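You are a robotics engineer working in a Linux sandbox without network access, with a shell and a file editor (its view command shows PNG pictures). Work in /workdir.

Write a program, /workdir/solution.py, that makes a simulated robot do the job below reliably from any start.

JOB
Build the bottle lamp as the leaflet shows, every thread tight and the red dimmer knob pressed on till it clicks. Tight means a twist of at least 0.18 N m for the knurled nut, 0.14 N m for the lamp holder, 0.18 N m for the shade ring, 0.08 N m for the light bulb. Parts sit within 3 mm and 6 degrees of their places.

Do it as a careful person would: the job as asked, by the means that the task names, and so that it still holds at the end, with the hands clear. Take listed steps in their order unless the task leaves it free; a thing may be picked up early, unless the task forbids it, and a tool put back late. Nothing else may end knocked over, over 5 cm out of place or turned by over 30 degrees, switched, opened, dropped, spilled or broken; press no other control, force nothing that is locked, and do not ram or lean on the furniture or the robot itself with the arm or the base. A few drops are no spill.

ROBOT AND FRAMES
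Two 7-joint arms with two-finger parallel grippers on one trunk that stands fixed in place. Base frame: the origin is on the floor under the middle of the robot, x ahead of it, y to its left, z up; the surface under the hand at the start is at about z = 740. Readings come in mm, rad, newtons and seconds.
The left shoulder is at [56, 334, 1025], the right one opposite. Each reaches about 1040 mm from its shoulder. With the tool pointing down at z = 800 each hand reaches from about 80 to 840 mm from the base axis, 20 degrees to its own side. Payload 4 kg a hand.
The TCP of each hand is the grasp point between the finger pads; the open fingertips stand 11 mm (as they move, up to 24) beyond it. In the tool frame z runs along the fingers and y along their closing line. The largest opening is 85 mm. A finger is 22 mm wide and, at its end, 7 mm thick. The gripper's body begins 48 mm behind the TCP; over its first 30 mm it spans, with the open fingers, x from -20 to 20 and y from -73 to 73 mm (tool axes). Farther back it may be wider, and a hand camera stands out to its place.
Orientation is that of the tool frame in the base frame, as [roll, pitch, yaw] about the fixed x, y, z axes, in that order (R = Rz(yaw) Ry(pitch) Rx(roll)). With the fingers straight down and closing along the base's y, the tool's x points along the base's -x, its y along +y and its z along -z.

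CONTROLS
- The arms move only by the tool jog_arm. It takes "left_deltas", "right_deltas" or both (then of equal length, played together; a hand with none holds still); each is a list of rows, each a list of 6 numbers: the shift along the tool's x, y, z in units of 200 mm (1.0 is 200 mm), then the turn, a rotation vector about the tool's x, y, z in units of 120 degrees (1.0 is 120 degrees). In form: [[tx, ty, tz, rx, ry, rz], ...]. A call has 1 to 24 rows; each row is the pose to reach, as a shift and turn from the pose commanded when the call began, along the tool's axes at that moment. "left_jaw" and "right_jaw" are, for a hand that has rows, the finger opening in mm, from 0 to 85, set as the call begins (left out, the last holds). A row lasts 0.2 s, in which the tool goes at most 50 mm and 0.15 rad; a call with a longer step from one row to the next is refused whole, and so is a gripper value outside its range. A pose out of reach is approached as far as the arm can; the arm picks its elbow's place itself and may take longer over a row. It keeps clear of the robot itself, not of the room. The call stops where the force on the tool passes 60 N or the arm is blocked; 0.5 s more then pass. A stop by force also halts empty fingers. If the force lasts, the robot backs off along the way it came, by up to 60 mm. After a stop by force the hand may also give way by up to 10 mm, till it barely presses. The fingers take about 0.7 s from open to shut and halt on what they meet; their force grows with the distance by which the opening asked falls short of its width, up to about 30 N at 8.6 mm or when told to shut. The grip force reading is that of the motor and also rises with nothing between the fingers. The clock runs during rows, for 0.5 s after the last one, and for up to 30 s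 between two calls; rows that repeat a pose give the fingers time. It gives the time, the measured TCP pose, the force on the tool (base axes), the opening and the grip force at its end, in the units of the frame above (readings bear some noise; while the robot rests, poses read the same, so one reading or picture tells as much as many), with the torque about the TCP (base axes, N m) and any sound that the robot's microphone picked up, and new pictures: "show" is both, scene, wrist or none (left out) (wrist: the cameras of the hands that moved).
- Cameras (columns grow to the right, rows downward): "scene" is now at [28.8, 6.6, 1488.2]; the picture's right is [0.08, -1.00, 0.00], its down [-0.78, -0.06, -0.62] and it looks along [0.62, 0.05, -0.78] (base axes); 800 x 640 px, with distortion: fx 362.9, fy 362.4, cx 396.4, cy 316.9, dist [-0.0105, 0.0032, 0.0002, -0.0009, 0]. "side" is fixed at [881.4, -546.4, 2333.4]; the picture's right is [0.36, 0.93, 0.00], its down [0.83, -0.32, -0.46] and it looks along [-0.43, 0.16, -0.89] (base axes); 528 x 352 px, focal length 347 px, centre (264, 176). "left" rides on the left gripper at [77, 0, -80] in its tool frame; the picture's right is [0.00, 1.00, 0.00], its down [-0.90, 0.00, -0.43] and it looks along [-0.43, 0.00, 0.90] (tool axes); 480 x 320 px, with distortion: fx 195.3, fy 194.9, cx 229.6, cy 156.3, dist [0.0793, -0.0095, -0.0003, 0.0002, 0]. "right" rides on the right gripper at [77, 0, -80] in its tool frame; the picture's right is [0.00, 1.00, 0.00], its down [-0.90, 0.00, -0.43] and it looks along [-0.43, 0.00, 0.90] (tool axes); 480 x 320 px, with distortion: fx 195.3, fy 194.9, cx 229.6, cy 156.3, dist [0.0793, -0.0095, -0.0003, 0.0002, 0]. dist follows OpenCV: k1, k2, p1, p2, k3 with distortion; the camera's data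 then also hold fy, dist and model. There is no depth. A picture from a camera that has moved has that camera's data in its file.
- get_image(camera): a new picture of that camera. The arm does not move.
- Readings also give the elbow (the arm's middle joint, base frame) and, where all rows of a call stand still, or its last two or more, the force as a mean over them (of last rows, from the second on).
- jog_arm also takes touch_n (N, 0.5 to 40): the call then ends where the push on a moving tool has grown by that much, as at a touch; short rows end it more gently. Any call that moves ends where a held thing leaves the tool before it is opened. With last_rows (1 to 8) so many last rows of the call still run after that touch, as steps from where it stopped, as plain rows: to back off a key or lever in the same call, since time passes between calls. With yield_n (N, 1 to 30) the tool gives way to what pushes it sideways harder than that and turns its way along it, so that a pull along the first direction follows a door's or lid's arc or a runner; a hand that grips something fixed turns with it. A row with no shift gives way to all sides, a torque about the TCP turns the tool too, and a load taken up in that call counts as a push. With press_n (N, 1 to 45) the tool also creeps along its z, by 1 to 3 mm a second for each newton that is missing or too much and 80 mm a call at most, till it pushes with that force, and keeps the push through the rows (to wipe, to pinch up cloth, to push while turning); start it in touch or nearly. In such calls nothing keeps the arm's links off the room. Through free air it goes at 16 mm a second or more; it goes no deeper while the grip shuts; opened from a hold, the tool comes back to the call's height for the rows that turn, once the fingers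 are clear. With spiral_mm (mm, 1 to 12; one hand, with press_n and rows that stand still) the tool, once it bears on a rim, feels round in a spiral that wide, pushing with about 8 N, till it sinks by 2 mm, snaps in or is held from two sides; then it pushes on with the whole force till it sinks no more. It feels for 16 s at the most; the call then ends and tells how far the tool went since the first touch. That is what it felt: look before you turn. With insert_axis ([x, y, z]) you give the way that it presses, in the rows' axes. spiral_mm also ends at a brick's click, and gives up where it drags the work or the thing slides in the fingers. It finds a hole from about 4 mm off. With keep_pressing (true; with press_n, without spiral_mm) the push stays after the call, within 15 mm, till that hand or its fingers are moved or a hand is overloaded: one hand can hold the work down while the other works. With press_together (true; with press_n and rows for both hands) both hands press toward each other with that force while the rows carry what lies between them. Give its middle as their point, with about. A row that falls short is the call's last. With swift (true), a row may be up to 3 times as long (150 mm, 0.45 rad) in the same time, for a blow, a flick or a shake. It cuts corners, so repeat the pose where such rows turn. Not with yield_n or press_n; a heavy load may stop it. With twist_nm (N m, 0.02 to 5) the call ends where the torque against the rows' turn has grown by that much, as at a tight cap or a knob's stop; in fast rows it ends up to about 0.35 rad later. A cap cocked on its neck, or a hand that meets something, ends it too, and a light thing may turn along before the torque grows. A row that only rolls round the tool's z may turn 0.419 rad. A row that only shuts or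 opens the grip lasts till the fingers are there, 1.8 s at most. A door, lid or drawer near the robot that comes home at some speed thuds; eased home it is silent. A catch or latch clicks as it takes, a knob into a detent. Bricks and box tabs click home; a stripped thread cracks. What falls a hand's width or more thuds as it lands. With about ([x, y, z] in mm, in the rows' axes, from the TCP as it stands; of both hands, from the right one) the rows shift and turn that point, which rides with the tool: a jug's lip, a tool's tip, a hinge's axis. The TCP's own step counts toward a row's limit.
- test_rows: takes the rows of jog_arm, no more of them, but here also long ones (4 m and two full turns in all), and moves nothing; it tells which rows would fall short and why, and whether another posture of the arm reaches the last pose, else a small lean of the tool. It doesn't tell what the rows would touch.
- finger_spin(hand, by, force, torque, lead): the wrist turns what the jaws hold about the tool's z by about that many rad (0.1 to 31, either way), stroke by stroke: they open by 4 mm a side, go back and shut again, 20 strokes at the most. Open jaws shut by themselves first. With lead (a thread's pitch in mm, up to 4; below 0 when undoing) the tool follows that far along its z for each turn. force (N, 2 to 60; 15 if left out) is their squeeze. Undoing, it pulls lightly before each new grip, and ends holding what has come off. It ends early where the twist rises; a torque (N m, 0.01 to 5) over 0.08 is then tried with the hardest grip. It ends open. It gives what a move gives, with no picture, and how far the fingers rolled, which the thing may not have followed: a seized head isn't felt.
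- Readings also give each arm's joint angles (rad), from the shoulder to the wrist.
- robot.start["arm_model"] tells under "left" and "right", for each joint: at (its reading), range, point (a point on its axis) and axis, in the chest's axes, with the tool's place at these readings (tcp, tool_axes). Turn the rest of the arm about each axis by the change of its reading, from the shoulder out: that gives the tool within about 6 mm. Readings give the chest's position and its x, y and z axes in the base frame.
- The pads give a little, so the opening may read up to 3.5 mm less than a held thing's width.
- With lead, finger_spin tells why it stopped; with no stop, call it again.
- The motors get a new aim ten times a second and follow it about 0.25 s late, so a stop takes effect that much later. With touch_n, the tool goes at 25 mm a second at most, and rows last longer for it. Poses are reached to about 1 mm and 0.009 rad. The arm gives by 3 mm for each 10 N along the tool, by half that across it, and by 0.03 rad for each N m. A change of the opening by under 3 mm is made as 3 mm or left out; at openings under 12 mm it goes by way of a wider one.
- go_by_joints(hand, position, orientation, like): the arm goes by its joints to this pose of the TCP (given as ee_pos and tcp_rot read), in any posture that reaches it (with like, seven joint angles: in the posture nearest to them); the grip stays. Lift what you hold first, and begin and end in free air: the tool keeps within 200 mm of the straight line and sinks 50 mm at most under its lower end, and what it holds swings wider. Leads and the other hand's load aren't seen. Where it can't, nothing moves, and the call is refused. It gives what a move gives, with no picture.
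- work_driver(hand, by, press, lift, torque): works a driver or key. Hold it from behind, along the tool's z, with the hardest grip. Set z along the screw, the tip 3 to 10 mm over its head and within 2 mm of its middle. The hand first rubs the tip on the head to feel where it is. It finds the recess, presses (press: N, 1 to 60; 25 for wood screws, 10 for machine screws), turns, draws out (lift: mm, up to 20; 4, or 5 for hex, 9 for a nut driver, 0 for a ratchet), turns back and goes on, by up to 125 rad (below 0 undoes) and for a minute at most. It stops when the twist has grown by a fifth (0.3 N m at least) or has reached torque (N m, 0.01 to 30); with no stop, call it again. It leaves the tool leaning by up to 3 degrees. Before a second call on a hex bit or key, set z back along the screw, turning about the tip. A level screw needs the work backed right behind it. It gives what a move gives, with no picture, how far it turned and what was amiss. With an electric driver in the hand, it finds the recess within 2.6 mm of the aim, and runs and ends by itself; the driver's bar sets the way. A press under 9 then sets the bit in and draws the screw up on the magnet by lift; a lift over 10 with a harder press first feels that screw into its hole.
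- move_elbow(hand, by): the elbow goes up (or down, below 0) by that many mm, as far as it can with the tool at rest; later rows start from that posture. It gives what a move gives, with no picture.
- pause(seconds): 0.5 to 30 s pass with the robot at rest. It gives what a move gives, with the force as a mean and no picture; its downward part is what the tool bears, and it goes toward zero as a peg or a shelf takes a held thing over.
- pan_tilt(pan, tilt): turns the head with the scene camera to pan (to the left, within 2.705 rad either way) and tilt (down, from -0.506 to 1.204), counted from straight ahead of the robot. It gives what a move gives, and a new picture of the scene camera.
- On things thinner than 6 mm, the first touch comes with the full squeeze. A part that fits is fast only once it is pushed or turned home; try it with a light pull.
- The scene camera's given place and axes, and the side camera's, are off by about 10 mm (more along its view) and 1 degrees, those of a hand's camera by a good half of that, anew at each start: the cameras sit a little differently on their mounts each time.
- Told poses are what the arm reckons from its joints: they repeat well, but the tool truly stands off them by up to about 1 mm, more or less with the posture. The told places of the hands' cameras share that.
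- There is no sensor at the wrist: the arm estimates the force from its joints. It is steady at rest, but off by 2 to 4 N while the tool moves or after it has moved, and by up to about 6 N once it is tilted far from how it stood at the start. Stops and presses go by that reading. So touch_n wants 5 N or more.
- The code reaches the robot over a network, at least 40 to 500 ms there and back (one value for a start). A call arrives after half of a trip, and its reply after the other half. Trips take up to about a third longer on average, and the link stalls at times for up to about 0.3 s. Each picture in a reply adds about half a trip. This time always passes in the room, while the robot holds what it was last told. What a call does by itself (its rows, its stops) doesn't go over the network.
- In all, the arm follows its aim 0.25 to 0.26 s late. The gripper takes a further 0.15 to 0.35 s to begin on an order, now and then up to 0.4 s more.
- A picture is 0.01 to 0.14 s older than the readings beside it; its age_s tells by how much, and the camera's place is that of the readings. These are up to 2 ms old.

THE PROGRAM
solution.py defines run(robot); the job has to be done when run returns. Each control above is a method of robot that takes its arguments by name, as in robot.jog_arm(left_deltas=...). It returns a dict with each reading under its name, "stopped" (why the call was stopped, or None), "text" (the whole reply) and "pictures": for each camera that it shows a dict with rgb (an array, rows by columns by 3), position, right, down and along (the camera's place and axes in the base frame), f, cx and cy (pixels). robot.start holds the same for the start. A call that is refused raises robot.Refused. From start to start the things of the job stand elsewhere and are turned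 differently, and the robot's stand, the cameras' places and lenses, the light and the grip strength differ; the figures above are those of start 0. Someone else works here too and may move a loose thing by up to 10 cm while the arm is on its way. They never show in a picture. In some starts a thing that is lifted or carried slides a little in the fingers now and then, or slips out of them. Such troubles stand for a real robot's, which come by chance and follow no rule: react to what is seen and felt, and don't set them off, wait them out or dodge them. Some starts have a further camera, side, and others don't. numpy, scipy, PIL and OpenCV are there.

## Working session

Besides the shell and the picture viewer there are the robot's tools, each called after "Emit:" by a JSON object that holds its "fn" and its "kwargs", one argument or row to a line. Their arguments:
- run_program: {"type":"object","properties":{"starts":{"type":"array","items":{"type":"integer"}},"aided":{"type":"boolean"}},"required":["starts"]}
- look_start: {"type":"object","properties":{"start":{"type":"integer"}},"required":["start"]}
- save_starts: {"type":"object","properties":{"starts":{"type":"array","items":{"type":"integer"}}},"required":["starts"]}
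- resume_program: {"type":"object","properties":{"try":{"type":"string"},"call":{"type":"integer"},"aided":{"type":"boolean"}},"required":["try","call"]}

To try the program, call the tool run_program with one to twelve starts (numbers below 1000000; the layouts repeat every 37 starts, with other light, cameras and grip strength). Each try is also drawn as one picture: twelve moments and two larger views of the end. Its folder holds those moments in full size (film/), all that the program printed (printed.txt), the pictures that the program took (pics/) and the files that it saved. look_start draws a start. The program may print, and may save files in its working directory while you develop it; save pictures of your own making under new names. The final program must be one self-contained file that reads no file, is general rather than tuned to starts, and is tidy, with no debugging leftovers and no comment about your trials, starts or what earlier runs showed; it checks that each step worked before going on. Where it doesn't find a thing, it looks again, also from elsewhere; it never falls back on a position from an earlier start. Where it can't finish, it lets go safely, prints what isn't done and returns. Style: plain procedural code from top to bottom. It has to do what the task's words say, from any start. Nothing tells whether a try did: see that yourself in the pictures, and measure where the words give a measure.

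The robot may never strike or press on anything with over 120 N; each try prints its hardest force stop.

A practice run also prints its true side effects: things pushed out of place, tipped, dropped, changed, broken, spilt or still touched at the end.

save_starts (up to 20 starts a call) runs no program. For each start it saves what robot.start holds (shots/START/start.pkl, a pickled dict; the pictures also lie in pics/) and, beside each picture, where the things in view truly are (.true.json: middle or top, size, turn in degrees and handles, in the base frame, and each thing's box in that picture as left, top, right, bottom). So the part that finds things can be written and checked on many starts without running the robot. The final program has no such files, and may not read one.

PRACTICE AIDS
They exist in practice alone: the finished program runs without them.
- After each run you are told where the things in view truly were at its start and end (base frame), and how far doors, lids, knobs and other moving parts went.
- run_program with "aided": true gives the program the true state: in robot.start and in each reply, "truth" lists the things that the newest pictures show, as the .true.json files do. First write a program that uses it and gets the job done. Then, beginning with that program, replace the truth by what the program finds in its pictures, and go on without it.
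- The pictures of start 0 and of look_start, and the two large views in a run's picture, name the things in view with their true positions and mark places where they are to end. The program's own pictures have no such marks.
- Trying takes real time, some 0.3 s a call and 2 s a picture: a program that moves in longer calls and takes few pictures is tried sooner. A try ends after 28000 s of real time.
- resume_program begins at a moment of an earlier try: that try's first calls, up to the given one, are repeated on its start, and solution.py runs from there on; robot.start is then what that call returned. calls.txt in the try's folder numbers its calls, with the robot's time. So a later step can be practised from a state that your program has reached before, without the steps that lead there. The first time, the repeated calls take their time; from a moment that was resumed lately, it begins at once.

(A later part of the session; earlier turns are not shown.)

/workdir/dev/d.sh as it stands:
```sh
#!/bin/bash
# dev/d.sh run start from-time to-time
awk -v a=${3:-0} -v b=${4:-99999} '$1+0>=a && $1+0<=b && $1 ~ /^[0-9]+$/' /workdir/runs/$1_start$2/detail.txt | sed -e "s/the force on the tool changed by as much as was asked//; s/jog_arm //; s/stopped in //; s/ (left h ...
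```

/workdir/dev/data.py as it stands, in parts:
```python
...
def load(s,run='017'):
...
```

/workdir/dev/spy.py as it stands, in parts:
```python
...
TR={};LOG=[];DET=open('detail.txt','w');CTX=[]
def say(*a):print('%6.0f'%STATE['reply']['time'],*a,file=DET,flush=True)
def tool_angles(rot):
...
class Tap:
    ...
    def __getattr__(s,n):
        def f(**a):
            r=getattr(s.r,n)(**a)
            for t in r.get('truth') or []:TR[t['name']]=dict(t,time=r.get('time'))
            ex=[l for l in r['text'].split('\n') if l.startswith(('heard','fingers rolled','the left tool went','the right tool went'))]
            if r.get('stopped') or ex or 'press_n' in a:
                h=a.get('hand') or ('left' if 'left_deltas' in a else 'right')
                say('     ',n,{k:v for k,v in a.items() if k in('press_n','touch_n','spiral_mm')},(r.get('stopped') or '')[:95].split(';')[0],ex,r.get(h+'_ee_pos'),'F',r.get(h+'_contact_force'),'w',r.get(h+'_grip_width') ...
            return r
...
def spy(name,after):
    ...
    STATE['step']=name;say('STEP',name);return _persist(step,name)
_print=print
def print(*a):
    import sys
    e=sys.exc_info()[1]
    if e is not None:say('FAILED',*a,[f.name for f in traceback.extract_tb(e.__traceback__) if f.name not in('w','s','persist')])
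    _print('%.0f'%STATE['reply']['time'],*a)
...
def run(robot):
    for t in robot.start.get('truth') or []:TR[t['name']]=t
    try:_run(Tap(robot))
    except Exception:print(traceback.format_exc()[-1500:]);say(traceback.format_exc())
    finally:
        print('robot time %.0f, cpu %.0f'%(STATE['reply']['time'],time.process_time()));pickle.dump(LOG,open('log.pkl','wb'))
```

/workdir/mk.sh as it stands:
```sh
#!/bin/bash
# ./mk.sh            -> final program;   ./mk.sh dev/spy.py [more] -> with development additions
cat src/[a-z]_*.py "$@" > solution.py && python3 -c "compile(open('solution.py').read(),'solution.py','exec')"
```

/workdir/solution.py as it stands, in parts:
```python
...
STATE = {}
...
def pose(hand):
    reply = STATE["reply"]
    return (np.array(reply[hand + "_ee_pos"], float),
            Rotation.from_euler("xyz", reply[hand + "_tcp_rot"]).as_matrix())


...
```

```bash
cd /workdir; export OMP_NUM_THREADS=1 OPENBLAS_NUM_THREADS=1
python3 - <<'EOF'
s=open('/workdir/dev/spy.py').read()
s=s.replace("def say(*a):print('%6.0f'%STATE['reply']['time'],*a,file=DET,flush=True)","def say(*a):DET.write(' '.join(['%6.0f'%STATE['reply']['time'],*map(str,a)])+'\\n');DET.flush()")
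s=s.replace("_print=print\n","import builtins;_print=builtins.print\n")
s=s.replace("except Exception:print(traceback.format_exc()[-1500:]);say(traceback.format_exc())","except Exception as e:_print('CRASH',repr(e));say(traceback.format_exc())")
open('/workdir/dev/spy.py','w').write(s)
EOF
cat > dev/smoke.py <<'EOF'
# mock robot: moves ideally, hands out the pictures of an earlier run in order; stops after the survey and the foot
import sys,os,pickle,runpy,numpy as np
from scipy.spatial.transform import Rotation as R
os.makedirs('/tmp/smoke',exist_ok=True);os.chdir('/tmp/smoke')
L=pickle.load(open('/workdir/runs/018_start9/log.pkl','rb'))
class Stop(BaseException):pass
class Robot:
    class Refused(Exception):pass
    start=pickle.load(open('/workdir/shots/9/start.pkl','rb'))
    def __init__(s):s.r=dict(s.start,text='',stopped=None);s.k=0
    def put(s,h,p,r):s.r=dict(s.r,**{h+'_ee_pos':list(p),h+'_tcp_rot':list(R.from_matrix(r).as_euler('xyz'))});return s.r
    def jog_arm(s,**a):
        h='left' if 'left_deltas' in a else 'right';d=np.array(a[h+'_deltas'][-1]);r=R.from_euler('xyz',s.r[h+'_tcp_rot']).as_matrix()
        if h+'_jaw' in a:s.r=dict(s.r,**{h+'_grip_width':a[h+'_jaw']})
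        return s.put(h,s.r[h+'_ee_pos']+r@d[:3]*200,r@R.from_rotvec(d[3:]*np.radians(120)).as_matrix())
    def go_by_joints(s,hand,position,orientation,like):return s.put(hand,position,R.from_euler('xyz',orientation).as_matrix())
    def move_elbow(s,**a):return s.r
    def get_image(s,camera):
        if s.k>=11:raise Stop
        e=L[s.k];s.k+=1;return dict(s.put(camera,*e['pose']),pictures={camera:e['pic']})
try:runpy.run_path('/workdir/solution.py')['run'](Robot())
except Stop:print('smoke ok')
EOF
./mk.sh dev/spy.py; python3 dev/smoke.py 2>&1 | tail -5; tail -5 /tmp/smoke/detail.txt | cut -c1-150
python3 - <<'EOF'
# names used but never defined
import ast,builtins
t=ast.parse(open('/workdir/solution.py').read())
d=set(dir(builtins))
for n in ast.walk(t):
    if isinstance(n,(ast.FunctionDef,ast.ClassDef)):d.add(n.name)
    elif isinstance(n,ast.arg):d.add(n.arg)
    elif isinstance(n,ast.Name) and isinstance(n.ctx,ast.Store):d.add(n.id)
    elif isinstance(n,ast.alias):d.add((n.asname or n.name).split('.')[0])
    elif isinstance(n,ast.ExceptHandler):d.add(n.name)
print({n.id for n in ast.walk(t) if isinstance(n,ast.Name)}-d)
EOF
```

```text
0 robot time 0, cpu 30
smoke ok
     0 STEP knob
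     0      look #10 r [706. -10. 839.] [160. -10.  -0.] 
     0  inspect knob score 0.93 ? 
     0    plan_grasp plan_placing left merit -5.4 phi 30 tool [-10.  30.   0.] jaw 37 
     0 FAILED robot time 0, cpu 30 ['run', 'run', 'fit_part', 'put_on', 'fetch', 'pick', 'look', 'call', 'f', 'get_image']
set()
```

Emit:
{"fn": "run_program", "kwargs": {
  "starts": [1,3,4,6,7,8,10,15,17,22,28,33],
  "aided": true
}}

```text
start 1: the program ran to its end; ended at 1334 s after 413 calls; force stops 0; side effects: none; picture: runs/020_start1/film.png
truly, at the start (base frame, mm): lamp foot middle [462.0, 39.0, 863.0], turned -179.0 degrees; brass foot cup middle [474.0, 327.0, 755.0], turned -74.0 degrees; drilled bottle middle [622.0, 232.0, 809.0], turned -90.0 degrees; twine collar middle [494.0, 421.0, 756.0], turned 6.0 degrees; brass neck cap middle [451.0, 216.0, 755.0], turned -95.0 degrees; yellow wooden bead middle [437.0, 455.0, 760.0], turned -30.0 degrees; white spacer middle [409.0, 394.0, 754.0], turned 62.0 degrees; green wooden bead middle [614.0, 463.0, 758.0], turned 99.0 degrees; shade carrier middle [412.0, -298.0, 755.0], turned 108.0 degrees; lamp shade middle [608.0, -343.0, 807.0], turned 93.0 degrees; knurled nut middle [597.0, 308.0, 754.0], turned 21.0 degrees; lamp holder middle [543.0, -184.0, 768.0], turned -85.0 degrees; shade ring middle [641.0, -122.0, 755.0], turned -62.0 degrees; light bulb middle [587.0, -36.0, 765.0], turned 53.0 degrees; dimmer knob middle [666.0, 19.0, 757.0], turned -167.0 degrees; lamp project board middle [522.0, 72.0, 752.0], turned -90.0 degrees
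truly, at the end (base frame, mm): lamp foot middle [462.0, 39.0, 863.0], turned -179.0 degrees; brass foot cup middle [462.0, 39.0, 783.0], turned 16.0 degrees; drilled bottle middle [462.0, 39.0, 842.0], turned -120.0 degrees; twine collar middle [462.0, 39.0, 881.0], turned 83.0 degrees; brass neck cap middle [462.0, 39.0, 900.0], turned -80.0 degrees; yellow wooden bead middle [462.0, 39.0, 918.0], turned -119.0 degrees; shade carrier middle [462.0, 38.0, 999.0], turned -5.0 degrees; lamp shade middle [462.0, 39.0, 1053.0], turned -180.0 degrees; lamp holder middle [462.0, 39.0, 996.0], turned -69.0 degrees; light bulb middle [462.0, 39.0, 1037.0], turned -173.0 degrees; dimmer knob middle [461.0, 91.0, 785.0], turned 164.0 degrees
82 foot: the dimmer is not to be seen
94 foot: the dimmer is not to be seen
106 foot: the dimmer is not to be seen
764 holder: 485.6310992456622 is not a number from -400 to 400
1316 shade: it does not sit right on the lamp
1334 The lamp is built.
1334 robot time 1334, cpu 77

start 3: the program ran to its end; ended at 1330 s after 438 calls; force stops 0; side effects: none; picture: runs/020_start3/film.png
truly, at the start (base frame, mm): lamp foot middle [519.0, 106.0, 863.0], turned -4.0 degrees; brass foot cup middle [431.0, 254.0, 755.0], turned -59.0 degrees; drilled bottle middle [572.0, 232.0, 809.0], turned -90.0 degrees; twine collar middle [534.0, 324.0, 756.0], turned 89.0 degrees; brass neck cap middle [316.0, 268.0, 755.0], turned -3.0 degrees; yellow wooden bead middle [360.0, 384.0, 760.0], turned -162.0 degrees; white spacer middle [559.0, 406.0, 754.0], turned 12.0 degrees; green wooden bead middle [411.0, 465.0, 758.0], turned 138.0 degrees; shade carrier middle [351.0, -295.0, 755.0], turned -128.0 degrees;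 lamp shade middle [616.0, -213.0, 807.0], turned -8.0 degrees; knurled nut middle [532.0, 485.0, 754.0], turned -85.0 degrees; lamp holder middle [362.0, -114.0, 768.0], turned 160.0 degrees; shade ring middle [646.0, -7.0, 754.0], turned -74.0 degrees; light bulb middle [398.0, -32.0, 765.0], turned 69.0 degrees; dimmer knob middle [635.0, 75.0, 757.0], turned -135.0 degrees; lamp project board middle [472.0, 72.0, 752.0], turned -90.0 degrees
truly, at the end (base frame, mm): lamp foot middle [519.0, 106.0, 863.0], turned -4.0 degrees; brass foot cup middle [520.0, 107.0, 783.0], turned 14.0 degrees; drilled bottle middle [520.0, 106.0, 842.0], turned 176.0 degrees; twine collar middle [520.0, 106.0, 881.0], turned 128.0 degrees; brass neck cap middle [520.0, 107.0, 900.0], turned -37.0 degrees; yellow wooden bead middle [519.0, 106.0, 918.0], turned 80.0 degrees; shade carrier middle [519.0, 106.0, 999.0], turned -103.0 degrees; lamp shade middle [518.0, 107.0, 1053.0], turned 176.0 degrees; lamp holder middle [519.0, 106.0, 996.0], turned 95.0 degrees; light bulb middle [519.0, 106.0, 1037.0], turned 161.0 degrees; dimmer knob middle [516.0, 55.0, 785.0], turned -79.0 degrees; checked tea towel middle [661.0, -511.0, 761.0], its own corners [[789.0, -499.0, 742.0], [668.0, -439.0, 742.0], [607.0, -571.0, 741.0], [648.0, -572.0, 742.0]], 17% lying open; painted t-shirt middle [640.0, 657.0, 772.0], its own corners (two of the hem, then the upper outer ends) [[561.0, 652.0, 741.0], [633.0, 661.0, 741.0], [689.0, 558.0, 741.0], [585.0, 733.0, 741.0]], the middle of its top edge [724.0, 634.0, 745.0], 21% lying open
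399 spacer: the fingers did not shut on it
505 nut: it slipped out of the fingers
1285 shade: it slipped out of the fingers
1330 The lamp is built.
1330 robot time 1330, cpu 69

start 4: the program ran to its end; ended at 1445 s after 454 calls; force stops 0; side effects: none; picture: runs/020_start4/film.png
truly, at the start (base frame, mm): lamp foot middle [630.0, -23.0, 863.0], turned 134.0 degrees; brass foot cup middle [581.0, 146.0, 755.0], turned -77.0 degrees; drilled bottle middle [672.0, 132.0, 809.0], turned -90.0 degrees; twine collar middle [432.0, 234.0, 756.0], turned 82.0 degrees; brass neck cap middle [564.0, 370.0, 755.0], turned 11.0 degrees; yellow wooden bead middle [415.0, 178.0, 760.0], turned -130.0 degrees; white spacer middle [579.0, 226.0, 754.0], turned -59.0 degrees; green wooden bead middle [465.0, 336.0, 758.0], turned -85.0 degrees; shade carrier middle [497.0, -434.0, 755.0], turned -17.0 degrees; lamp shade middle [715.0, -408.0, 806.0], turned -170.0 degrees; knurled nut middle [656.0, 287.0, 754.0], turned -71.0 degrees; lamp holder middle [440.0, -106.0, 768.0], turned 72.0 degrees; shade ring middle [396.0, -239.0, 753.0], turned 118.0 degrees; light bulb middle [683.0, -218.0, 765.0], turned -172.0 degrees; dimmer knob middle [578.0, -191.0, 757.0], turned -40.0 degrees; lamp project board middle [572.0, -28.0, 752.0], turned -90.0 degrees
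truly, at the end (base frame, mm): lamp foot middle [580.0, 103.0, 863.0], turned -174.0 degrees; brass foot cup middle [580.0, 103.0, 783.0], turned 138.0 degrees; drilled bottle middle [580.0, 104.0, 842.0], turned 5.0 degrees; twine collar middle [580.0, 103.0, 881.0], turned 79.0 degrees; brass neck cap middle [580.0, 103.0, 900.0], turned -149.0 degrees; yellow wooden bead middle [579.0, 103.0, 918.0], turned 114.0 degrees; white spacer middle [580.0, 103.0, 934.0], turned -149.0 degrees; green wooden bead middle [580.0, 103.0, 948.0], turned -82.0 degrees; shade carrier middle [580.0, 103.0, 999.0], turned 8.0 degrees; lamp shade middle [580.0, 103.0, 1053.0], turned -86.0 degrees; knurled nut middle [580.0, 103.0, 962.0], turned -46.0 degrees; lamp holder middle [580.0, 103.0, 996.0], turned 175.0 degrees; shade ring middle [580.0, 103.0, 1007.0], turned -88.0 degrees; light bulb middle [580.0, 103.0, 1037.0], turned -99.0 degrees; dimmer knob middle [574.0, 155.0, 785.0], turned -48.0 degrees
578 nut: it is no longer where it was
599 nut: it slipped out of the fingers
610 nut: it is no longer where it was
1445 The lamp is built.
1445 robot time 1445, cpu 78

start 6: the program ran to its end; ended at 543 s after 241 calls; force stops 0; side effects: none; picture: runs/020_start6/film.png
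truly, at the start (base frame, mm): lamp foot middle [557.0, 86.0, 863.0], turned -76.0 degrees; brass foot cup middle [610.0, 242.0, 755.0], turned 76.0 degrees; drilled bottle middle [714.0, 389.0, 809.0], turned 64.0 degrees; twine collar middle [473.0, 380.0, 756.0], turned 146.0 degrees; brass neck cap middle [587.0, 322.0, 755.0], turned 18.0 degrees; yellow wooden bead middle [484.0, 236.0, 760.0], turned -17.0 degrees; white spacer middle [638.0, 434.0, 754.0], turned 79.0 degrees; green wooden bead middle [719.0, 213.0, 758.0], turned -33.0 degrees; shade carrier middle [485.0, -296.0, 755.0], turned 112.0 degrees; lamp shade middle [771.0, -265.0, 807.0], turned -141.0 degrees; knurled nut middle [530.0, 433.0, 754.0], turned -129.0 degrees; lamp holder middle [479.0, -126.0, 768.0], turned -97.0 degrees; shade ring middle [801.0, -49.0, 752.0], turned -109.0 degrees; light bulb middle [714.0, 0.0, 765.0], turned 105.0 degrees; dimmer knob middle [582.0, -35.0, 757.0], turned -174.0 degrees; lamp project board middle [622.0, 72.0, 752.0], turned -90.0 degrees
truly, at the end (base frame, mm): lamp foot middle [463.0, 244.0, 821.0], turned -146.0 degrees; brass foot cup middle [610.0, 242.0, 755.0], turned 77.0 degrees; drilled bottle middle [714.0, 389.0, 809.0], turned 64.0 degrees; twine collar middle [473.0, 380.0, 756.0], turned 146.0 degrees; brass neck cap middle [587.0, 322.0, 755.0], turned 18.0 degrees; yellow wooden bead middle [484.0, 236.0, 760.0], turned -16.0 degrees; white spacer middle [638.0, 434.0, 754.0], turned 79.0 degrees; green wooden bead middle [719.0, 213.0, 758.0], turned -33.0 degrees; shade carrier middle [485.0, -296.0, 755.0], turned 112.0 degrees; lamp shade middle [771.0, -265.0, 807.0], turned -141.0 degrees; knurled nut middle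 [530.0, 433.0, 754.0], turned -129.0 degrees; lamp holder middle [479.0, -126.0, 768.0], turned -97.0 degrees; shade ring middle [801.0, -49.0, 752.0], turned -109.0 degrees; light bulb middle [714.0, 0.0, 765.0], turned 105.0 degrees; dimmer knob middle [465.0, 151.0, 813.0], turned -145.0 degrees
91 knob: it is no longer where it was
184 knob: the lamp is not where it was
233 knob: the dimmer is not to be seen
300 knob: it is nowhere to be seen
384 knob: it is nowhere to be seen
395 knob: the dimmer is not to be seen
466 knob: it is nowhere to be seen
539 knob: it is nowhere to be seen
543 Not done: knob, cup, bottle, collar, cap, yellow bead, spacer, green bead, nut, holder, carrier, ring, bulb, shade
543 robot time 543, cpu 47

start 7: the program ran to its end; ended at 1271 s after 387 calls; force stops 0; side effects: none; picture: runs/020_start7/film.png
truly, at the start (base frame, mm): lamp foot middle [497.0, 75.0, 863.0], turned -122.0 degrees; brass foot cup middle [559.0, 351.0, 755.0], turned -91.0 degrees; drilled bottle middle [662.0, 309.0, 809.0], turned 46.0 degrees; twine collar middle [660.0, 434.0, 756.0], turned 87.0 degrees; brass neck cap middle [472.0, 349.0, 755.0], turned -58.0 degrees; yellow wooden bead middle [547.0, 440.0, 760.0], turned 79.0 degrees; white spacer middle [529.0, 213.0, 754.0], turned 3.0 degrees; green wooden bead middle [451.0, 209.0, 758.0], turned 157.0 degrees; shade carrier middle [486.0, -282.0, 755.0], turned 126.0 degrees; lamp shade middle [699.0, -279.0, 807.0], turned 45.0 degrees; knurled nut middle [410.0, 333.0, 754.0], turned -12.0 degrees; lamp holder middle [443.0, -87.0, 768.0], turned 8.0 degrees; shade ring middle [747.0, -135.0, 754.0], turned 129.0 degrees; light bulb middle [542.0, -76.0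, 783.0], turned -89.0 degrees; dimmer knob middle [603.0, -53.0, 757.0], turned 91.0 degrees; lamp project board middle [569.0, 75.0, 752.0], turned -89.0 degrees
truly, at the end (base frame, mm): lamp foot middle [498.0, 75.0, 863.0], turned -122.0 degrees; brass foot cup middle [498.0, 75.0, 783.0], turned -154.0 degrees; drilled bottle middle [498.0, 75.0, 842.0], turned 14.0 degrees; twine collar middle [498.0, 75.0, 881.0], turned -166.0 degrees; brass neck cap middle [498.0, 74.0, 900.0], turned -152.0 degrees; yellow wooden bead middle [498.0, 74.0, 918.0], turned -12.0 degrees; shade carrier middle [499.0, 75.0, 999.0], turned 142.0 degrees; lamp shade middle [498.0, 75.0, 1053.0], turned 59.0 degrees; lamp holder middle [498.0, 75.0, 996.0], turned 169.0 degrees; light bulb middle [498.0, 75.0, 1037.0], turned -100.0 degrees; dimmer knob middle [454.0, 103.0, 785.0], turned 118.0 degrees
1270 The lamp is built.
1270 robot time 1270, cpu 67

start 8: the program ran to its end; ended at 1332 s after 410 calls; force stops 0; side effects: none; picture: runs/020_start8/film.png
truly, at the start (base frame, mm): lamp foot middle [562.0, -13.0, 863.0], turned -83.0 degrees; brass foot cup middle [402.0, 315.0, 755.0], turned 151.0 degrees; drilled bottle middle [579.0, 317.0, 809.0], turned -44.0 degrees; twine collar middle [620.0, 236.0, 756.0], turned 95.0 degrees; brass neck cap middle [459.0, 164.0, 755.0], turned -42.0 degrees; yellow wooden bead middle [476.0, 316.0, 760.0], turned -108.0 degrees; white spacer middle [458.0, 103.0, 754.0], turned -95.0 degrees; green wooden bead middle [511.0, 143.0, 758.0], turned -176.0 degrees; shade carrier middle [417.0, -384.0, 755.0], turned -177.0 degrees; lamp shade middle [641.0, -407.0, 807.0], turned -123.0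 degrees; knurled nut middle [404.0, 120.0, 754.0], turned 67.0 degrees; lamp holder middle [409.0, -110.0, 768.0], turned 38.0 degrees; shade ring middle [403.0, -192.0, 755.0], turned -152.0 degrees; light bulb middle [676.0, -38.0, 765.0], turned 107.0 degrees; dimmer knob middle [643.0, -263.0, 757.0], turned -128.0 degrees; lamp project board middle [522.0, -78.0, 752.0], turned -90.0 degrees
truly, at the end (base frame, mm): lamp foot middle [563.0, -11.0, 863.0], turned -84.0 degrees; brass foot cup middle [563.0, -11.0, 783.0], turned 96.0 degrees; drilled bottle middle [564.0, -10.0, 842.0], turned -39.0 degrees; twine collar middle [564.0, -10.0, 881.0], turned -9.0 degrees; brass neck cap middle [564.0, -10.0, 900.0], turned -98.0 degrees; yellow wooden bead middle [564.0, -11.0, 918.0], turned -102.0 degrees; white spacer middle [563.0, -11.0, 934.0], turned 120.0 degrees; green wooden bead middle [563.0, -11.0, 948.0], turned 33.0 degrees; shade carrier middle [564.0, -11.0, 999.0], turned -89.0 degrees; lamp shade middle [566.0, -11.0, 1053.0], turned 6.0 degrees; knurled nut middle [563.0, -11.0, 962.0], turned 162.0 degrees; lamp holder middle [563.0, -11.0, 996.0], turned 172.0 degrees; shade ring middle [563.0, -11.0, 1007.0], turned 122.0 degrees; light bulb middle [563.0, -11.0, 1037.0], turned 140.0 degrees; dimmer knob middle [512.0, -16.0, 785.0], turned -152.0 degrees; painted t-shirt middle [690.0, 507.0, 772.0], its own corners (two of the hem, then the upper outer ends) [[611.0, 502.0, 741.0], [683.0, 511.0, 741.0], [739.0, 408.0, 741.0], [635.0, 583.0, 741.0]], the middle of its top edge [774.0, 484.0, 745.0], 21% lying open
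139 knob: it has not clicked home
1332 The lamp is built.
1332 robot time 1332, cpu 63

start 10: the program ran to its end; ended at 1204 s after 382 calls; force stops 0; side effects: none; picture: runs/020_start10/film.png
truly, at the start (base frame, mm): lamp foot middle [442.0, -28.0, 863.0], turned -90.0 degrees; brass foot cup middle [376.0, 383.0, 755.0], turned -137.0 degrees; drilled bottle middle [390.0, 116.0, 809.0], turned -12.0 degrees; twine collar middle [509.0, 160.0, 756.0], turned -19.0 degrees; brass neck cap middle [463.0, 247.0, 755.0], turned -178.0 degrees; yellow wooden bead middle [257.0, 248.0, 760.0], turned -56.0 degrees; white spacer middle [278.0, 185.0, 754.0], turned -66.0 degrees; green wooden bead middle [259.0, 122.0, 758.0], turned 107.0 degrees; shade carrier middle [288.0, -409.0, 755.0], turned -90.0 degrees; lamp shade middle [464.0, -361.0, 807.0], turned 107.0 degrees; knurled nut middle [398.0, 288.0, 754.0], turned -94.0 degrees; lamp holder middle [314.0, -93.0, 768.0], turned -71.0 degrees; shade ring middle [598.0, -85.0, 753.0], turned 157.0 degrees; light bulb middle [451.0, -168.0, 765.0], turned 118.0 degrees; dimmer knob middle [394.0, -143.0, 757.0], turned -179.0 degrees; lamp leaflet middle [785.0, 188.0, 873.0], turned -85.0 degrees
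truly, at the end (base frame, mm): lamp foot middle [444.0, -27.0, 863.0], turned -89.0 degrees; brass foot cup middle [444.0, -28.0, 783.0], turned -103.0 degrees; drilled bottle middle [445.0, -27.0, 842.0], turned 34.0 degrees; twine collar middle [446.0, -27.0, 881.0], turned -24.0 degrees; brass neck cap middle [444.0, -27.0, 900.0], turned 152.0 degrees; yellow wooden bead middle [444.0, -28.0, 918.0], turned -88.0 degrees; white spacer middle [444.0, -27.0, 934.0], turned 7.0 degrees; shade carrier middle [444.0, -27.0, 999.0], turned 179.0 degrees; lamp shade middle [443.0, -27.0, 1053.0], turned -1.0 degrees; knurled nut middle [444.0, -27.0, 962.0], turned -109.0 degrees; lamp holder middle [444.0, -27.0, 996.0], turned 155.0 degrees; light bulb middle [444.0, -27.0, 1037.0], turned -124.0 degrees; dimmer knob middle [392.0, -28.0, 785.0], turned -148.0 degrees; painted t-shirt middle [590.0, 557.0, 772.0], its own corners (two of the hem, then the upper outer ends) [[511.0, 552.0, 741.0], [583.0, 561.0, 741.0], [639.0, 458.0, 741.0], [535.0, 633.0, 741.0]], the middle of its top edge [674.0, 534.0, 745.0], 21% lying open; checked tea towel middle [611.0, -611.0, 761.0], its own corners [[739.0, -599.0, 742.0], [618.0, -539.0, 742.0], [557.0, -671.0, 741.0], [598.0, -672.0, 742.0]], 17% lying open
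444 nut: it slipped out of the fingers
1204 The lamp is built.
1204 robot time 1204, cpu 63

start 15: the program ran to its end; ended at 1262 s after 463 calls; force stops 0; side effects: none; picture: runs/020_start15/film.png
truly, at the start (base frame, mm): lamp foot middle [599.0, 136.0, 863.0], turned -30.0 degrees; brass foot cup middle [558.0, 530.0, 755.0], turned -114.0 degrees; drilled bottle middle [722.0, 484.0, 809.0], turned 168.0 degrees; twine collar middle [711.0, 289.0, 756.0], turned 30.0 degrees; brass neck cap middle [663.0, 348.0, 755.0], turned 104.0 degrees; yellow wooden bead middle [483.0, 379.0, 760.0], turned -72.0 degrees; white spacer middle [531.0, 437.0, 754.0], turned 123.0 degrees; green wooden bead middle [597.0, 460.0, 758.0], turned -45.0 degrees; shade carrier middle [535.0, -271.0, 755.0], turned -73.0 degrees; lamp shade middle [721.0, -292.0, 807.0], turned -167.0 degrees; knurled nut middle [658.0, 487.0, 754.0], turned 77.0 degrees; lamp holder middle [494.0, -94.0, 768.0], turned 132.0 degrees; shade ring middle [732.0, -114.0, 755.0], turned -1.0 degrees; light bulb middle [797.0, -64.0, 763.0], turned 49.0 degrees; dimmer knob middle [562.0, -4.0, 757.0], turned -161.0 degrees; lamp project board middle [622.0, 122.0, 752.0], turned -90.0 degrees
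truly, at the end (base frame, mm): lamp foot middle [599.0, 136.0, 863.0], turned -30.0 degrees; brass foot cup middle [600.0, 137.0, 783.0], turned 22.0 degrees; drilled bottle middle [600.0, 137.0, 842.0], turned -147.0 degrees; twine collar middle [600.0, 136.0, 881.0], turned 15.0 degrees; brass neck cap middle [600.0, 136.0, 900.0], turned 16.0 degrees; yellow wooden bead middle [600.0, 137.0, 918.0], turned -131.0 degrees; white spacer middle [600.0, 136.0, 934.0], turned 47.0 degrees; green wooden bead middle [600.0, 137.0, 948.0], turned 3.0 degrees; shade carrier middle [600.0, 137.0, 999.0], turned -33.0 degrees; lamp shade middle [721.0, -292.0, 807.0], turned -167.0 degrees; knurled nut middle [599.0, 136.0, 962.0], turned 11.0 degrees; lamp holder middle [599.0, 136.0, 996.0], turned 164.0 degrees; shade ring middle [599.0, 136.0, 1007.0], turned 16.0 degrees; light bulb middle [599.0, 136.0, 1046.0], turned -13.0 degrees; dimmer knob middle [573.0, 92.0, 785.0], turned 43.0 degrees
147 knob: it has not clicked home
1060 bulb: it does not sit right on the lamp
1135 bulb: it does not sit right on the lamp
1152 bulb: it is no longer where it was
1184 bulb: it is no longer where it was
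1239 bulb: there is no way to pick it up
1250 bulb: there is no way to pick it up
1252 bulb: there is no way to pick it up
1254 bulb: there is no way to pick it up
1262 Not done: bulb, shade
1262 robot time 1262, cpu 77

start 17: the program ran to its end; ended at 1435 s after 441 calls; force stops 0; side effects: none; picture: runs/020_start17/film.png
truly, at the start (base frame, mm): lamp foot middle [458.0, -33.0, 863.0], turned -69.0 degrees; brass foot cup middle [602.0, 148.0, 755.0], turned -116.0 degrees; drilled bottle middle [602.0, 306.0, 809.0], turned 104.0 degrees; twine collar middle [364.0, 187.0, 756.0], turned 63.0 degrees; brass neck cap middle [567.0, 229.0, 755.0], turned -83.0 degrees; yellow wooden bead middle [461.0, 376.0, 760.0], turned 159.0 degrees; white spacer middle [471.0, 146.0, 754.0], turned 45.0 degrees; green wooden bead middle [409.0, 131.0, 758.0], turned 83.0 degrees; shade carrier middle [387.0, -331.0, 755.0], turned -106.0 degrees; lamp shade middle [602.0, -381.0, 807.0], turned -94.0 degrees; knurled nut middle [394.0, 360.0, 754.0], turned 170.0 degrees; lamp holder middle [411.0, -168.0, 775.0], turned -89.0 degrees; shade ring middle [355.0, -181.0, 755.0], turned 86.0 degrees; light bulb middle [687.0, -58.0, 763.0], turned 15.0 degrees; dimmer knob middle [620.0, -95.0, 757.0], turned -93.0 degrees; lamp project board middle [519.0, -17.0, 752.0], turned -89.0 degrees
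truly, at the end (base frame, mm): lamp foot middle [458.0, -33.0, 863.0], turned -69.0 degrees; brass foot cup middle [459.0, -34.0, 783.0], turned -126.0 degrees; drilled bottle middle [459.0, -33.0, 842.0], turned 48.0 degrees; twine collar middle [458.0, -33.0, 881.0], turned 50.0 degrees; brass neck cap middle [459.0, -34.0, 900.0], turned -93.0 degrees; yellow wooden bead middle [458.0, -33.0, 918.0], turned 162.0 degrees; white spacer middle [459.0, -34.0, 934.0], turned -145.0 degrees; green wooden bead middle [458.0, -33.0, 948.0], turned -49.0 degrees; shade carrier middle [458.0, -33.0, 999.0], turned 111.0 degrees; lamp shade middle [602.0, -381.0, 807.0], turned -94.0 degrees; knurled nut middle [458.0, -33.0, 962.0], turned -42.0 degrees; lamp holder middle [458.0, -33.0, 996.0], turned 156.0 degrees; shade ring middle [458.0, -33.0, 1007.0], turned 69.0 degrees; light bulb middle [747.0, -142.0, 756.0], turned -38.0 degrees; dimmer knob middle [410.0, -52.0, 785.0], turned -75.0 degrees; painted t-shirt middle [690.0, 557.0, 772.0], its own corners (two of the hem, then the upper outer ends) [[611.0, 552.0, 741.0], [683.0, 561.0, 741.0], [739.0, 458.0, 741.0], [635.0, 633.0, 741.0]], the middle of its top edge [774.0, 534.0, 745.0], 21% lying open
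1215 bulb: it does not sit right on the lamp
1239 bulb: it is no longer where it was
1275 bulb: it is no longer where it was
1296 bulb: it is no longer where it was
1344 bulb: it is no longer where it was
1404 bulb: it is no longer where it was
1416 bulb: it is no longer where it was
1427 bulb: it is no longer where it was
1435 Not done: bulb, shade
1435 robot time 1435, cpu 80

start 22: the program ran to its end; ended at 1336 s after 394 calls; force stops 0; side effects: none; picture: runs/020_start22/film.png
truly, at the start (base frame, mm): lamp foot middle [504.0, 55.0, 863.0], turned 175.0 degrees; brass foot cup middle [619.0, 220.0, 755.0], turned -40.0 degrees; drilled bottle middle [619.0, 461.0, 809.0], turned 11.0 degrees; twine collar middle [527.0, 349.0, 756.0], turned -84.0 degrees; brass neck cap middle [454.0, 401.0, 755.0], turned 7.0 degrees; yellow wooden bead middle [532.0, 447.0, 760.0], turned 45.0 degrees; white spacer middle [341.0, 271.0, 750.0], turned -87.0 degrees; green wooden bead middle [580.0, 376.0, 758.0], turned 25.0 degrees; shade carrier middle [466.0, -286.0, 755.0], turned 37.0 degrees; lamp shade middle [677.0, -314.0, 805.0], turned -160.0 degrees; knurled nut middle [385.0, 396.0, 754.0], turned -135.0 degrees; lamp holder middle [576.0, -160.0, 768.0], turned -131.0 degrees; shade ring middle [353.0, 140.0, 755.0], turned 68.0 degrees; light bulb middle [653.0, 120.0, 765.0], turned 111.0 degrees; dimmer knob middle [635.0, -20.0, 757.0], turned -154.0 degrees; lamp project board middle [522.0, 72.0, 752.0], turned -90.0 degrees
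truly, at the end (base frame, mm): lamp foot middle [504.0, 55.0, 863.0], turned 175.0 degrees; brass foot cup middle [505.0, 55.0, 783.0], turned 75.0 degrees; drilled bottle middle [504.0, 55.0, 842.0], turned 156.0 degrees; twine collar middle [505.0, 54.0, 881.0], turned -147.0 degrees; brass neck cap middle [505.0, 55.0, 900.0], turned 53.0 degrees; yellow wooden bead middle [505.0, 54.0, 918.0], turned 129.0 degrees; shade carrier middle [505.0, 55.0, 999.0], turned -96.0 degrees; lamp shade middle [504.0, 54.0, 1053.0], turned -95.0 degrees; lamp holder middle [504.0, 55.0, 996.0], turned -116.0 degrees; light bulb middle [504.0, 55.0, 1037.0], turned 77.0 degrees; dimmer knob middle [509.0, 107.0, 785.0], turned 67.0 degrees
83 foot: the dimmer is not to be seen
334 cap: it is no longer where it was
1336 The lamp is built.
1336 robot time 1336, cpu 65

start 28: the program ran to its end; ended at 1059 s after 373 calls; force stops 0; side effects: bl holder on the floor; picture: runs/020_start28/film.png
truly, at the start (base frame, mm): lamp foot middle [598.0, -58.0, 863.0], turned 95.0 degrees; brass foot cup middle [526.0, 85.0, 755.0], turned -90.0 degrees; drilled bottle middle [618.0, 181.0, 809.0], turned 137.0 degrees; twine collar middle [576.0, 321.0, 756.0], turned -33.0 degrees; brass neck cap middle [387.0, 107.0, 755.0], turned 173.0 degrees; yellow wooden bead middle [514.0, 334.0, 760.0], turned 5.0 degrees; white spacer middle [365.0, 255.0, 754.0], turned -1.0 degrees; green wooden bead middle [401.0, 317.0, 758.0], turned 0.0 degrees; shade carrier middle [447.0, -414.0, 755.0], turned -80.0 degrees; lamp shade middle [604.0, -429.0, 807.0], turned -7.0 degrees; knurled nut middle [611.0, 81.0, 754.0], turned 1.0 degrees; lamp holder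 middle [340.0, -248.0, 765.0], turned -171.0 degrees; shade ring middle [368.0, -129.0, 755.0], turned 176.0 degrees; light bulb middle [689.0, -248.0, 763.0], turned -21.0 degrees; dimmer knob middle [584.0, -204.0, 757.0], turned 116.0 degrees; lamp project board middle [525.0, -75.0, 752.0], turned -90.0 degrees
truly, at the end (base frame, mm): lamp foot middle [599.0, -58.0, 863.0], turned 95.0 degrees; brass foot cup middle [599.0, -57.0, 783.0], turned 5.0 degrees; drilled bottle middle [599.0, -58.0, 842.0], turned 99.0 degrees; twine collar middle [600.0, -59.0, 881.0], turned -133.0 degrees; brass neck cap middle [599.0, -58.0, 900.0], turned 45.0 degrees; yellow wooden bead middle [599.0, -57.0, 918.0], turned -135.0 degrees; white spacer middle [599.0, -58.0, 934.0], turned -159.0 degrees; green wooden bead middle [599.0, -57.0, 948.0], turned -145.0 degrees; shade carrier middle [447.0, -414.0, 755.0], turned -80.0 degrees; lamp shade middle [604.0, -429.0, 807.0], turned -7.0 degrees; knurled nut middle [599.0, -58.0, 962.0], turned -100.0 degrees; lamp holder middle [370.0, 292.0, 19.0], turned -27.0 degrees; shade ring middle [368.0, -129.0, 755.0], turned 176.0 degrees; light bulb middle [690.0, -248.0, 763.0], turned -21.0 degrees; painted t-shirt middle [690.0, 506.0, 772.0], its own corners (two of the hem, then the upper outer ends) [[611.0, 502.0, 741.0], [683.0, 510.0, 741.0], [739.0, 408.0, 741.0], [635.0, 583.0, 741.0]], the middle of its top edge [774.0, 484.0, 745.0], 21% lying open
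884 holder: it is no longer where it was
914 holder: it is no longer where it was
1025 holder: there is no way to pick it up
1028 holder: there is no way to pick it up
1038 holder: there is no way to pick it up
1040 holder: there is no way to pick it up
1043 holder: there is no way to pick it up
1053 holder: there is no way to pick it up
1059 Not done: holder, carrier, ring, bulb, shade
1059 robot time 1059, cpu 99

start 33: the program ran to its end; ended at 644 s after 284 calls; force stops 1, the hardest at 65 N; side effects: none; picture: runs/020_start33/film.png
truly, at the start (base frame, mm): lamp foot middle [675.0, 85.0, 863.0], turned 156.0 degrees; brass foot cup middle [462.0, 466.0, 755.0], turned 65.0 degrees; drilled bottle middle [663.0, 337.0, 809.0], turned 42.0 degrees; twine collar middle [654.0, 443.0, 756.0], turned -115.0 degrees; brass neck cap middle [564.0, 357.0, 755.0], turned -64.0 degrees; yellow wooden bead middle [515.0, 243.0, 760.0], turned -90.0 degrees; white spacer middle [474.0, 341.0, 754.0], turned -124.0 degrees; green wooden bead middle [430.0, 357.0, 758.0], turned 176.0 degrees; shade carrier middle [512.0, -314.0, 755.0], turned -43.0 degrees; lamp shade middle [720.0, -324.0, 805.0], turned 80.0 degrees; knurled nut middle [552.0, 441.0, 754.0], turned 176.0 degrees; lamp holder middle [410.0, -167.0, 768.0], turned 63.0 degrees; shade ring middle [397.0, 74.0, 753.0], turned -131.0 degrees; light bulb middle [495.0, -27.0, 765.0], turned 59.0 degrees; dimmer knob middle [698.0, -43.0, 757.0], turned 16.0 degrees; lamp project board middle [572.0, 72.0, 752.0], turned -90.0 degrees
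truly, at the end (base frame, mm): lamp foot middle [581.0, 116.0, 863.0], turned 163.0 degrees; brass foot cup middle [581.0, 116.0, 783.0], turned 168.0 degrees; drilled bottle middle [581.0, 117.0, 842.0], turned -51.0 degrees; twine collar middle [582.0, 117.0, 881.0], turned 131.0 degrees; brass neck cap middle [581.0, 117.0, 900.0], turned -96.0 degrees; yellow wooden bead middle [581.0, 117.0, 918.0], turned -165.0 degrees; white spacer middle [581.0, 116.0, 934.0], turned 26.0 degrees; green wooden bead middle [581.0, 116.0, 948.0], turned 82.0 degrees; shade carrier middle [512.0, -314.0, 755.0], turned -43.0 degrees; lamp shade middle [720.0, -325.0, 805.0], turned 80.0 degrees; knurled nut middle [552.0, 441.0, 754.0], turned 176.0 degrees; lamp holder middle [407.0, -165.0, 768.0], turned 92.0 degrees; shade ring middle [397.0, 74.0, 753.0], turned -131.0 degrees; light bulb middle [493.0, -25.0, 765.0], turned 83.0 degrees; dimmer knob middle [596.0, 166.0, 785.0], turned -61.0 degrees
580 nut: there is no way to pick it up
590 nut: there is no way to pick it up
593 nut: there is no way to pick it up
596 nut: there is no way to pick it up
600 nut: there is no way to pick it up
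618 nut: it is no longer where it was
626 nut: there is no way to pick it up
629 nut: there is no way to pick it up
644 Not done: nut, holder, carrier, ring, bulb, shade
644 robot time 644, cpu 67
```

```bash
cd /workdir; dev/d.sh 020 6 70 235; echo ------; dev/d.sh 020 33 535 625
```

```text
 79 look #8 r [528. -84. 966.] [80. 60. 0.] 
 79 inspect foot score 0.77 err [0.1 0.5 0.5] tilt 0(0) 
 82 look #9 r [541. -5. 930.] [80. 45. 0.] 
 82 find_shaft True 52.3 at -166 -166.0 
 82 STEP knob
 86 look #10 r [568. -30. 841.] [160. -10. -0.] 
 86 inspect knob score 0.84 err [-0.4 -0.2 0. ] tilt 0(0) 
 86 plan_grasp plan_placing right merit -5.4 phi 30 tool [90. 30. 0.] jaw 37 
 91 look #11 r [582. -38. 805.] [90. 30. -0.] 
 91 track False knob score 0.84 err [-81.4 -35.2 0. ] tilt 0(0) !! 
 91 FAILED knob: it is no longer where it was ['fit_part', 'put_on', 'fetch', 'pick']
 99 look #12 r [585. -50. 838.] [-80. -10. 0.] 
 99 inspect knob none 
 101 look #13 r [579. -55. 945.] [-100. 10. -0.] 
 103 look #14 r [664. -16. 838.] [-80. -10. -0.] 
 103 inspect knob score 0.80 err [-0.5 -0.6 0. ] tilt 0(0) 
 103 hunt knob 
 103 plan_grasp plan_placing left merit -3.0 phi 30 tool [30. 30. 0.] jaw 37 
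 113 look #15 l [659. -2. 804.] [30. 30. 0.] 
 113 track True knob score 0.81 err [-0.4 -0.5 0. ] tilt 0(0) 
 118 grip True w 20.7 
 122 look #16 l [507. 41. 828.] [89. 30. -0.] 
 122 see_hold knob moved [0.2 0.1 0.1] 0.0 deg err [-0.2 -1. 0.9] tilt 0(0) | prior err [-0.3 -1.2 0.9] tilt 0(0)
 122 see_lamp err [-0.5 -1. 0.5] tilt 0(0) 
 122 find_shaft True 51.7 at -167 -166.0 
 125 touch row 5 [506.1, 70.0, 805.5] F [-1.2, 0.3, 1.8] w 20.7
 127 lower_part True underside 778.8 
 145 look #17 l [406. -9. 834.] [40. 80. 0.] 
 145 see_lamp err [1.1 0.4 0.5] tilt 0(0) 
 145 see_on_lamp rise 0.0 knob err [ 1.7 2.2 -1. ] tilt 0(0) !! true [779.0, 794.0] 
 160 look #18 l [507. 76. 844.] [-105. -22. -0.] 
 160 see_lamp err [-1.1 -1. 0.5] tilt 0(0) 
 167 {'press_n': 24.0} ['heard: snap'] [506.3, 74.8, 818.8] F [-8.2, 2.3, 22.8] w 0.0
 171 press_knob True 
 184 look #19 l [482. 201. 834.] [-80. 80. -0.] 
 184 FAILED knob: the lamp is not where it was ['fit_part', 'see_on_lamp', 'see_lamp']
 187 look #20 l [586. 256. 967.] [-100. 60. 0.] 
 187 inspect foot score 0.77 err [ 92.9 -159. 42.5] tilt 0(90) !! 
 205 look #21 l [604. 170. 921.] [-120. 45. -0.] 
 209 look #22 l [530. 156. 946.] [-20. 10. -0.] 
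 214 look #23 l [529. -12. 946.] [20. 10. 0.] 
 217 look #24 l [678. 99. 921.] [40. 45. 0.] 
 219 look #25 l [654. -18. 920.] [ 0. 45. 0.] 
 224 look #26 l [503. 327. 946.] [-120. 10. 0.] 
 227 look #27 l [ 447. 317. 1015.] [-60. 60. 0.] 
 227 inspect foot score 0.23 err [ 88. -117.1 42.5] tilt 0(90) !! 
 227 hunt foot 
 233 look #28 l [588. 191. 940.] [ 60. -10. -0.] 
 233 find_shaft False False 124.0 
 233 FAILED knob: the dimmer is not to be seen ['fit_part', 'ready_foot']
 235 look #29 l [ 612. 230. 1003.] [ 60. -10. 0.] 
 235 inspect foot score 0.23 err [ 88. -117.1 42.5] tilt 0(90) !! 
------
 536 look #43 l [443. 349. 839.] [-40. -10. 0.] 
 536 inspect green bead score 0.89 err [0.6 0.5 0. ] tilt 0(0) 
 536 plan_grasp plan_placing right merit -2.5 phi 30 tool [100. 30. 0.] jaw 43 
 548 look #44 r [432. 355. 805.] [100. 30. -0.] 
 548 track True green bead score 0.88 err [0.6 0.6 0. ] tilt 0(0) 
 553 grip True w 25.7 
 559 look #45 r [ 548. 116. 1020.] [10. 30. -0.] 
 559 see_hold green bead moved [-0.3 0. -0.3] 0.0 deg err [ 0.1 0.8 -0.1] tilt 0(0) | prior err [ 0.5 0.8 -0.2] tilt 0(0)
 559 see_lamp err [0.3 1.4 0.5] tilt 0(0) 
 561 touch row 11 [578.7, 116.6, 979.4] F [-0.3, -1.2, -0.6] w 25.7
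 564 touch row 3 [578.9, 116.5, 979.9] F [-1.2, -0.5, 0.4] w 25.7
 566 {'press_n': 8.0, 'spiral_mm': 4.0} row 4sank [' [-0.5, -0.2, -14.0]'] [578.3, 116.5, 965.8] F [-0.5, 0.3, 1.2] w 25.7
 570 lower_part True underside 938.7 
 577 look #46 r [596. 38. 963.] [100. 80. -0.] 
 577 see_lamp err [0.9 1.9 0.5] tilt 0(0) 
 577 see_on_lamp rise -0.5 green bead err [ 0.9 1.9 -0.5] tilt 0(0) true [939.0, 957.0] 
 577 STEP nut
 580 look #47 r [823. 93. 795.] [60. 60. 0.] 
 580 inspect nut score 0.24 err [ 311.4 -273.9 -0.9] tilt 44(0) !! 
 580 plan_grasp plan_placing None 
 580 plan_grasp plan_setting None 
 580 FAILED nut: there is no way to pick it up ['fit_part', 'put_on', 'fetch']
 584 look #48 r [809. 76. 845.] [60. 60. -0.] 
 584 inspect nut none 
 587 look #49 r [789. 104. 922.] [40. 45. -0.] 
 590 look #50 r [824. -4. 846.] [60. 60. -0.] 
 590 inspect nut score 0.52 err [ 325.4 -355.9 0.3] tilt 66(0) !! 
 590 hunt nut 
 590 plan_grasp plan_placing None 
 590 plan_grasp plan_setting None 
 590 FAILED nut: there is no way to pick it up ['fit_part', 'put_on', 'fetch']
 593 look #51 r [825. -6. 846.] [60. 60. -0.] 
 593 inspect nut score 0.52 err [ 325.3 -355.3 0.3] tilt 66(0) !! 
 593 plan_grasp plan_placing None 
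 593 plan_grasp plan_setting None 
 593 FAILED nut: there is no way to pick it up ['fit_part', 'put_on', 'fetch']
 596 look #52 r [824. -6. 847.] [60. 60. -0.] 
 596 inspect nut score 0.51 err [ 325.6 -355.7 0.3] tilt 66(0) !! 
 596 plan_grasp plan_placing None 
 596 plan_grasp plan_setting None 
 596 FAILED nut: there is no way to pick it up ['fit_part', 'put_on', 'fetch']
 600 look #53 r [842. 23. 797.] [60. 60. 0.] 
 600 inspect nut score 0.66 err [ 326.8 -360.6 0.3] tilt 66(0) !! 
 600 plan_grasp plan_placing None 
 600 plan_grasp plan_setting None 
 600 FAILED nut: there is no way to pick it up ['fit_part', 'put_on', 'fetch']
 614 look #54 r [811. 56. 796.] [20. 60. 0.] 
 614 inspect nut score 0.63 err [ 323.8 -354.1 0.1] tilt 58(0) !! 
 614 plan_grasp plan_placing left merit -97.7 phi 80 tool [-167. -42. -0.] jaw 42 
 614 plan_grasp plan_setting right merit -116.7 phi -60 tool [13. 62. 0.] jaw 42 
 618 look #55 r [861. 84. 806.] [13. 62. 0.] 
 618 track False nut score 0.63 err [ 323.8 -354.1 0.1] tilt 58(0) !! 
 618 FAILED nut: it is no longer where it was ['fit_part', 'put_on', 'fetch', 'pick']
```

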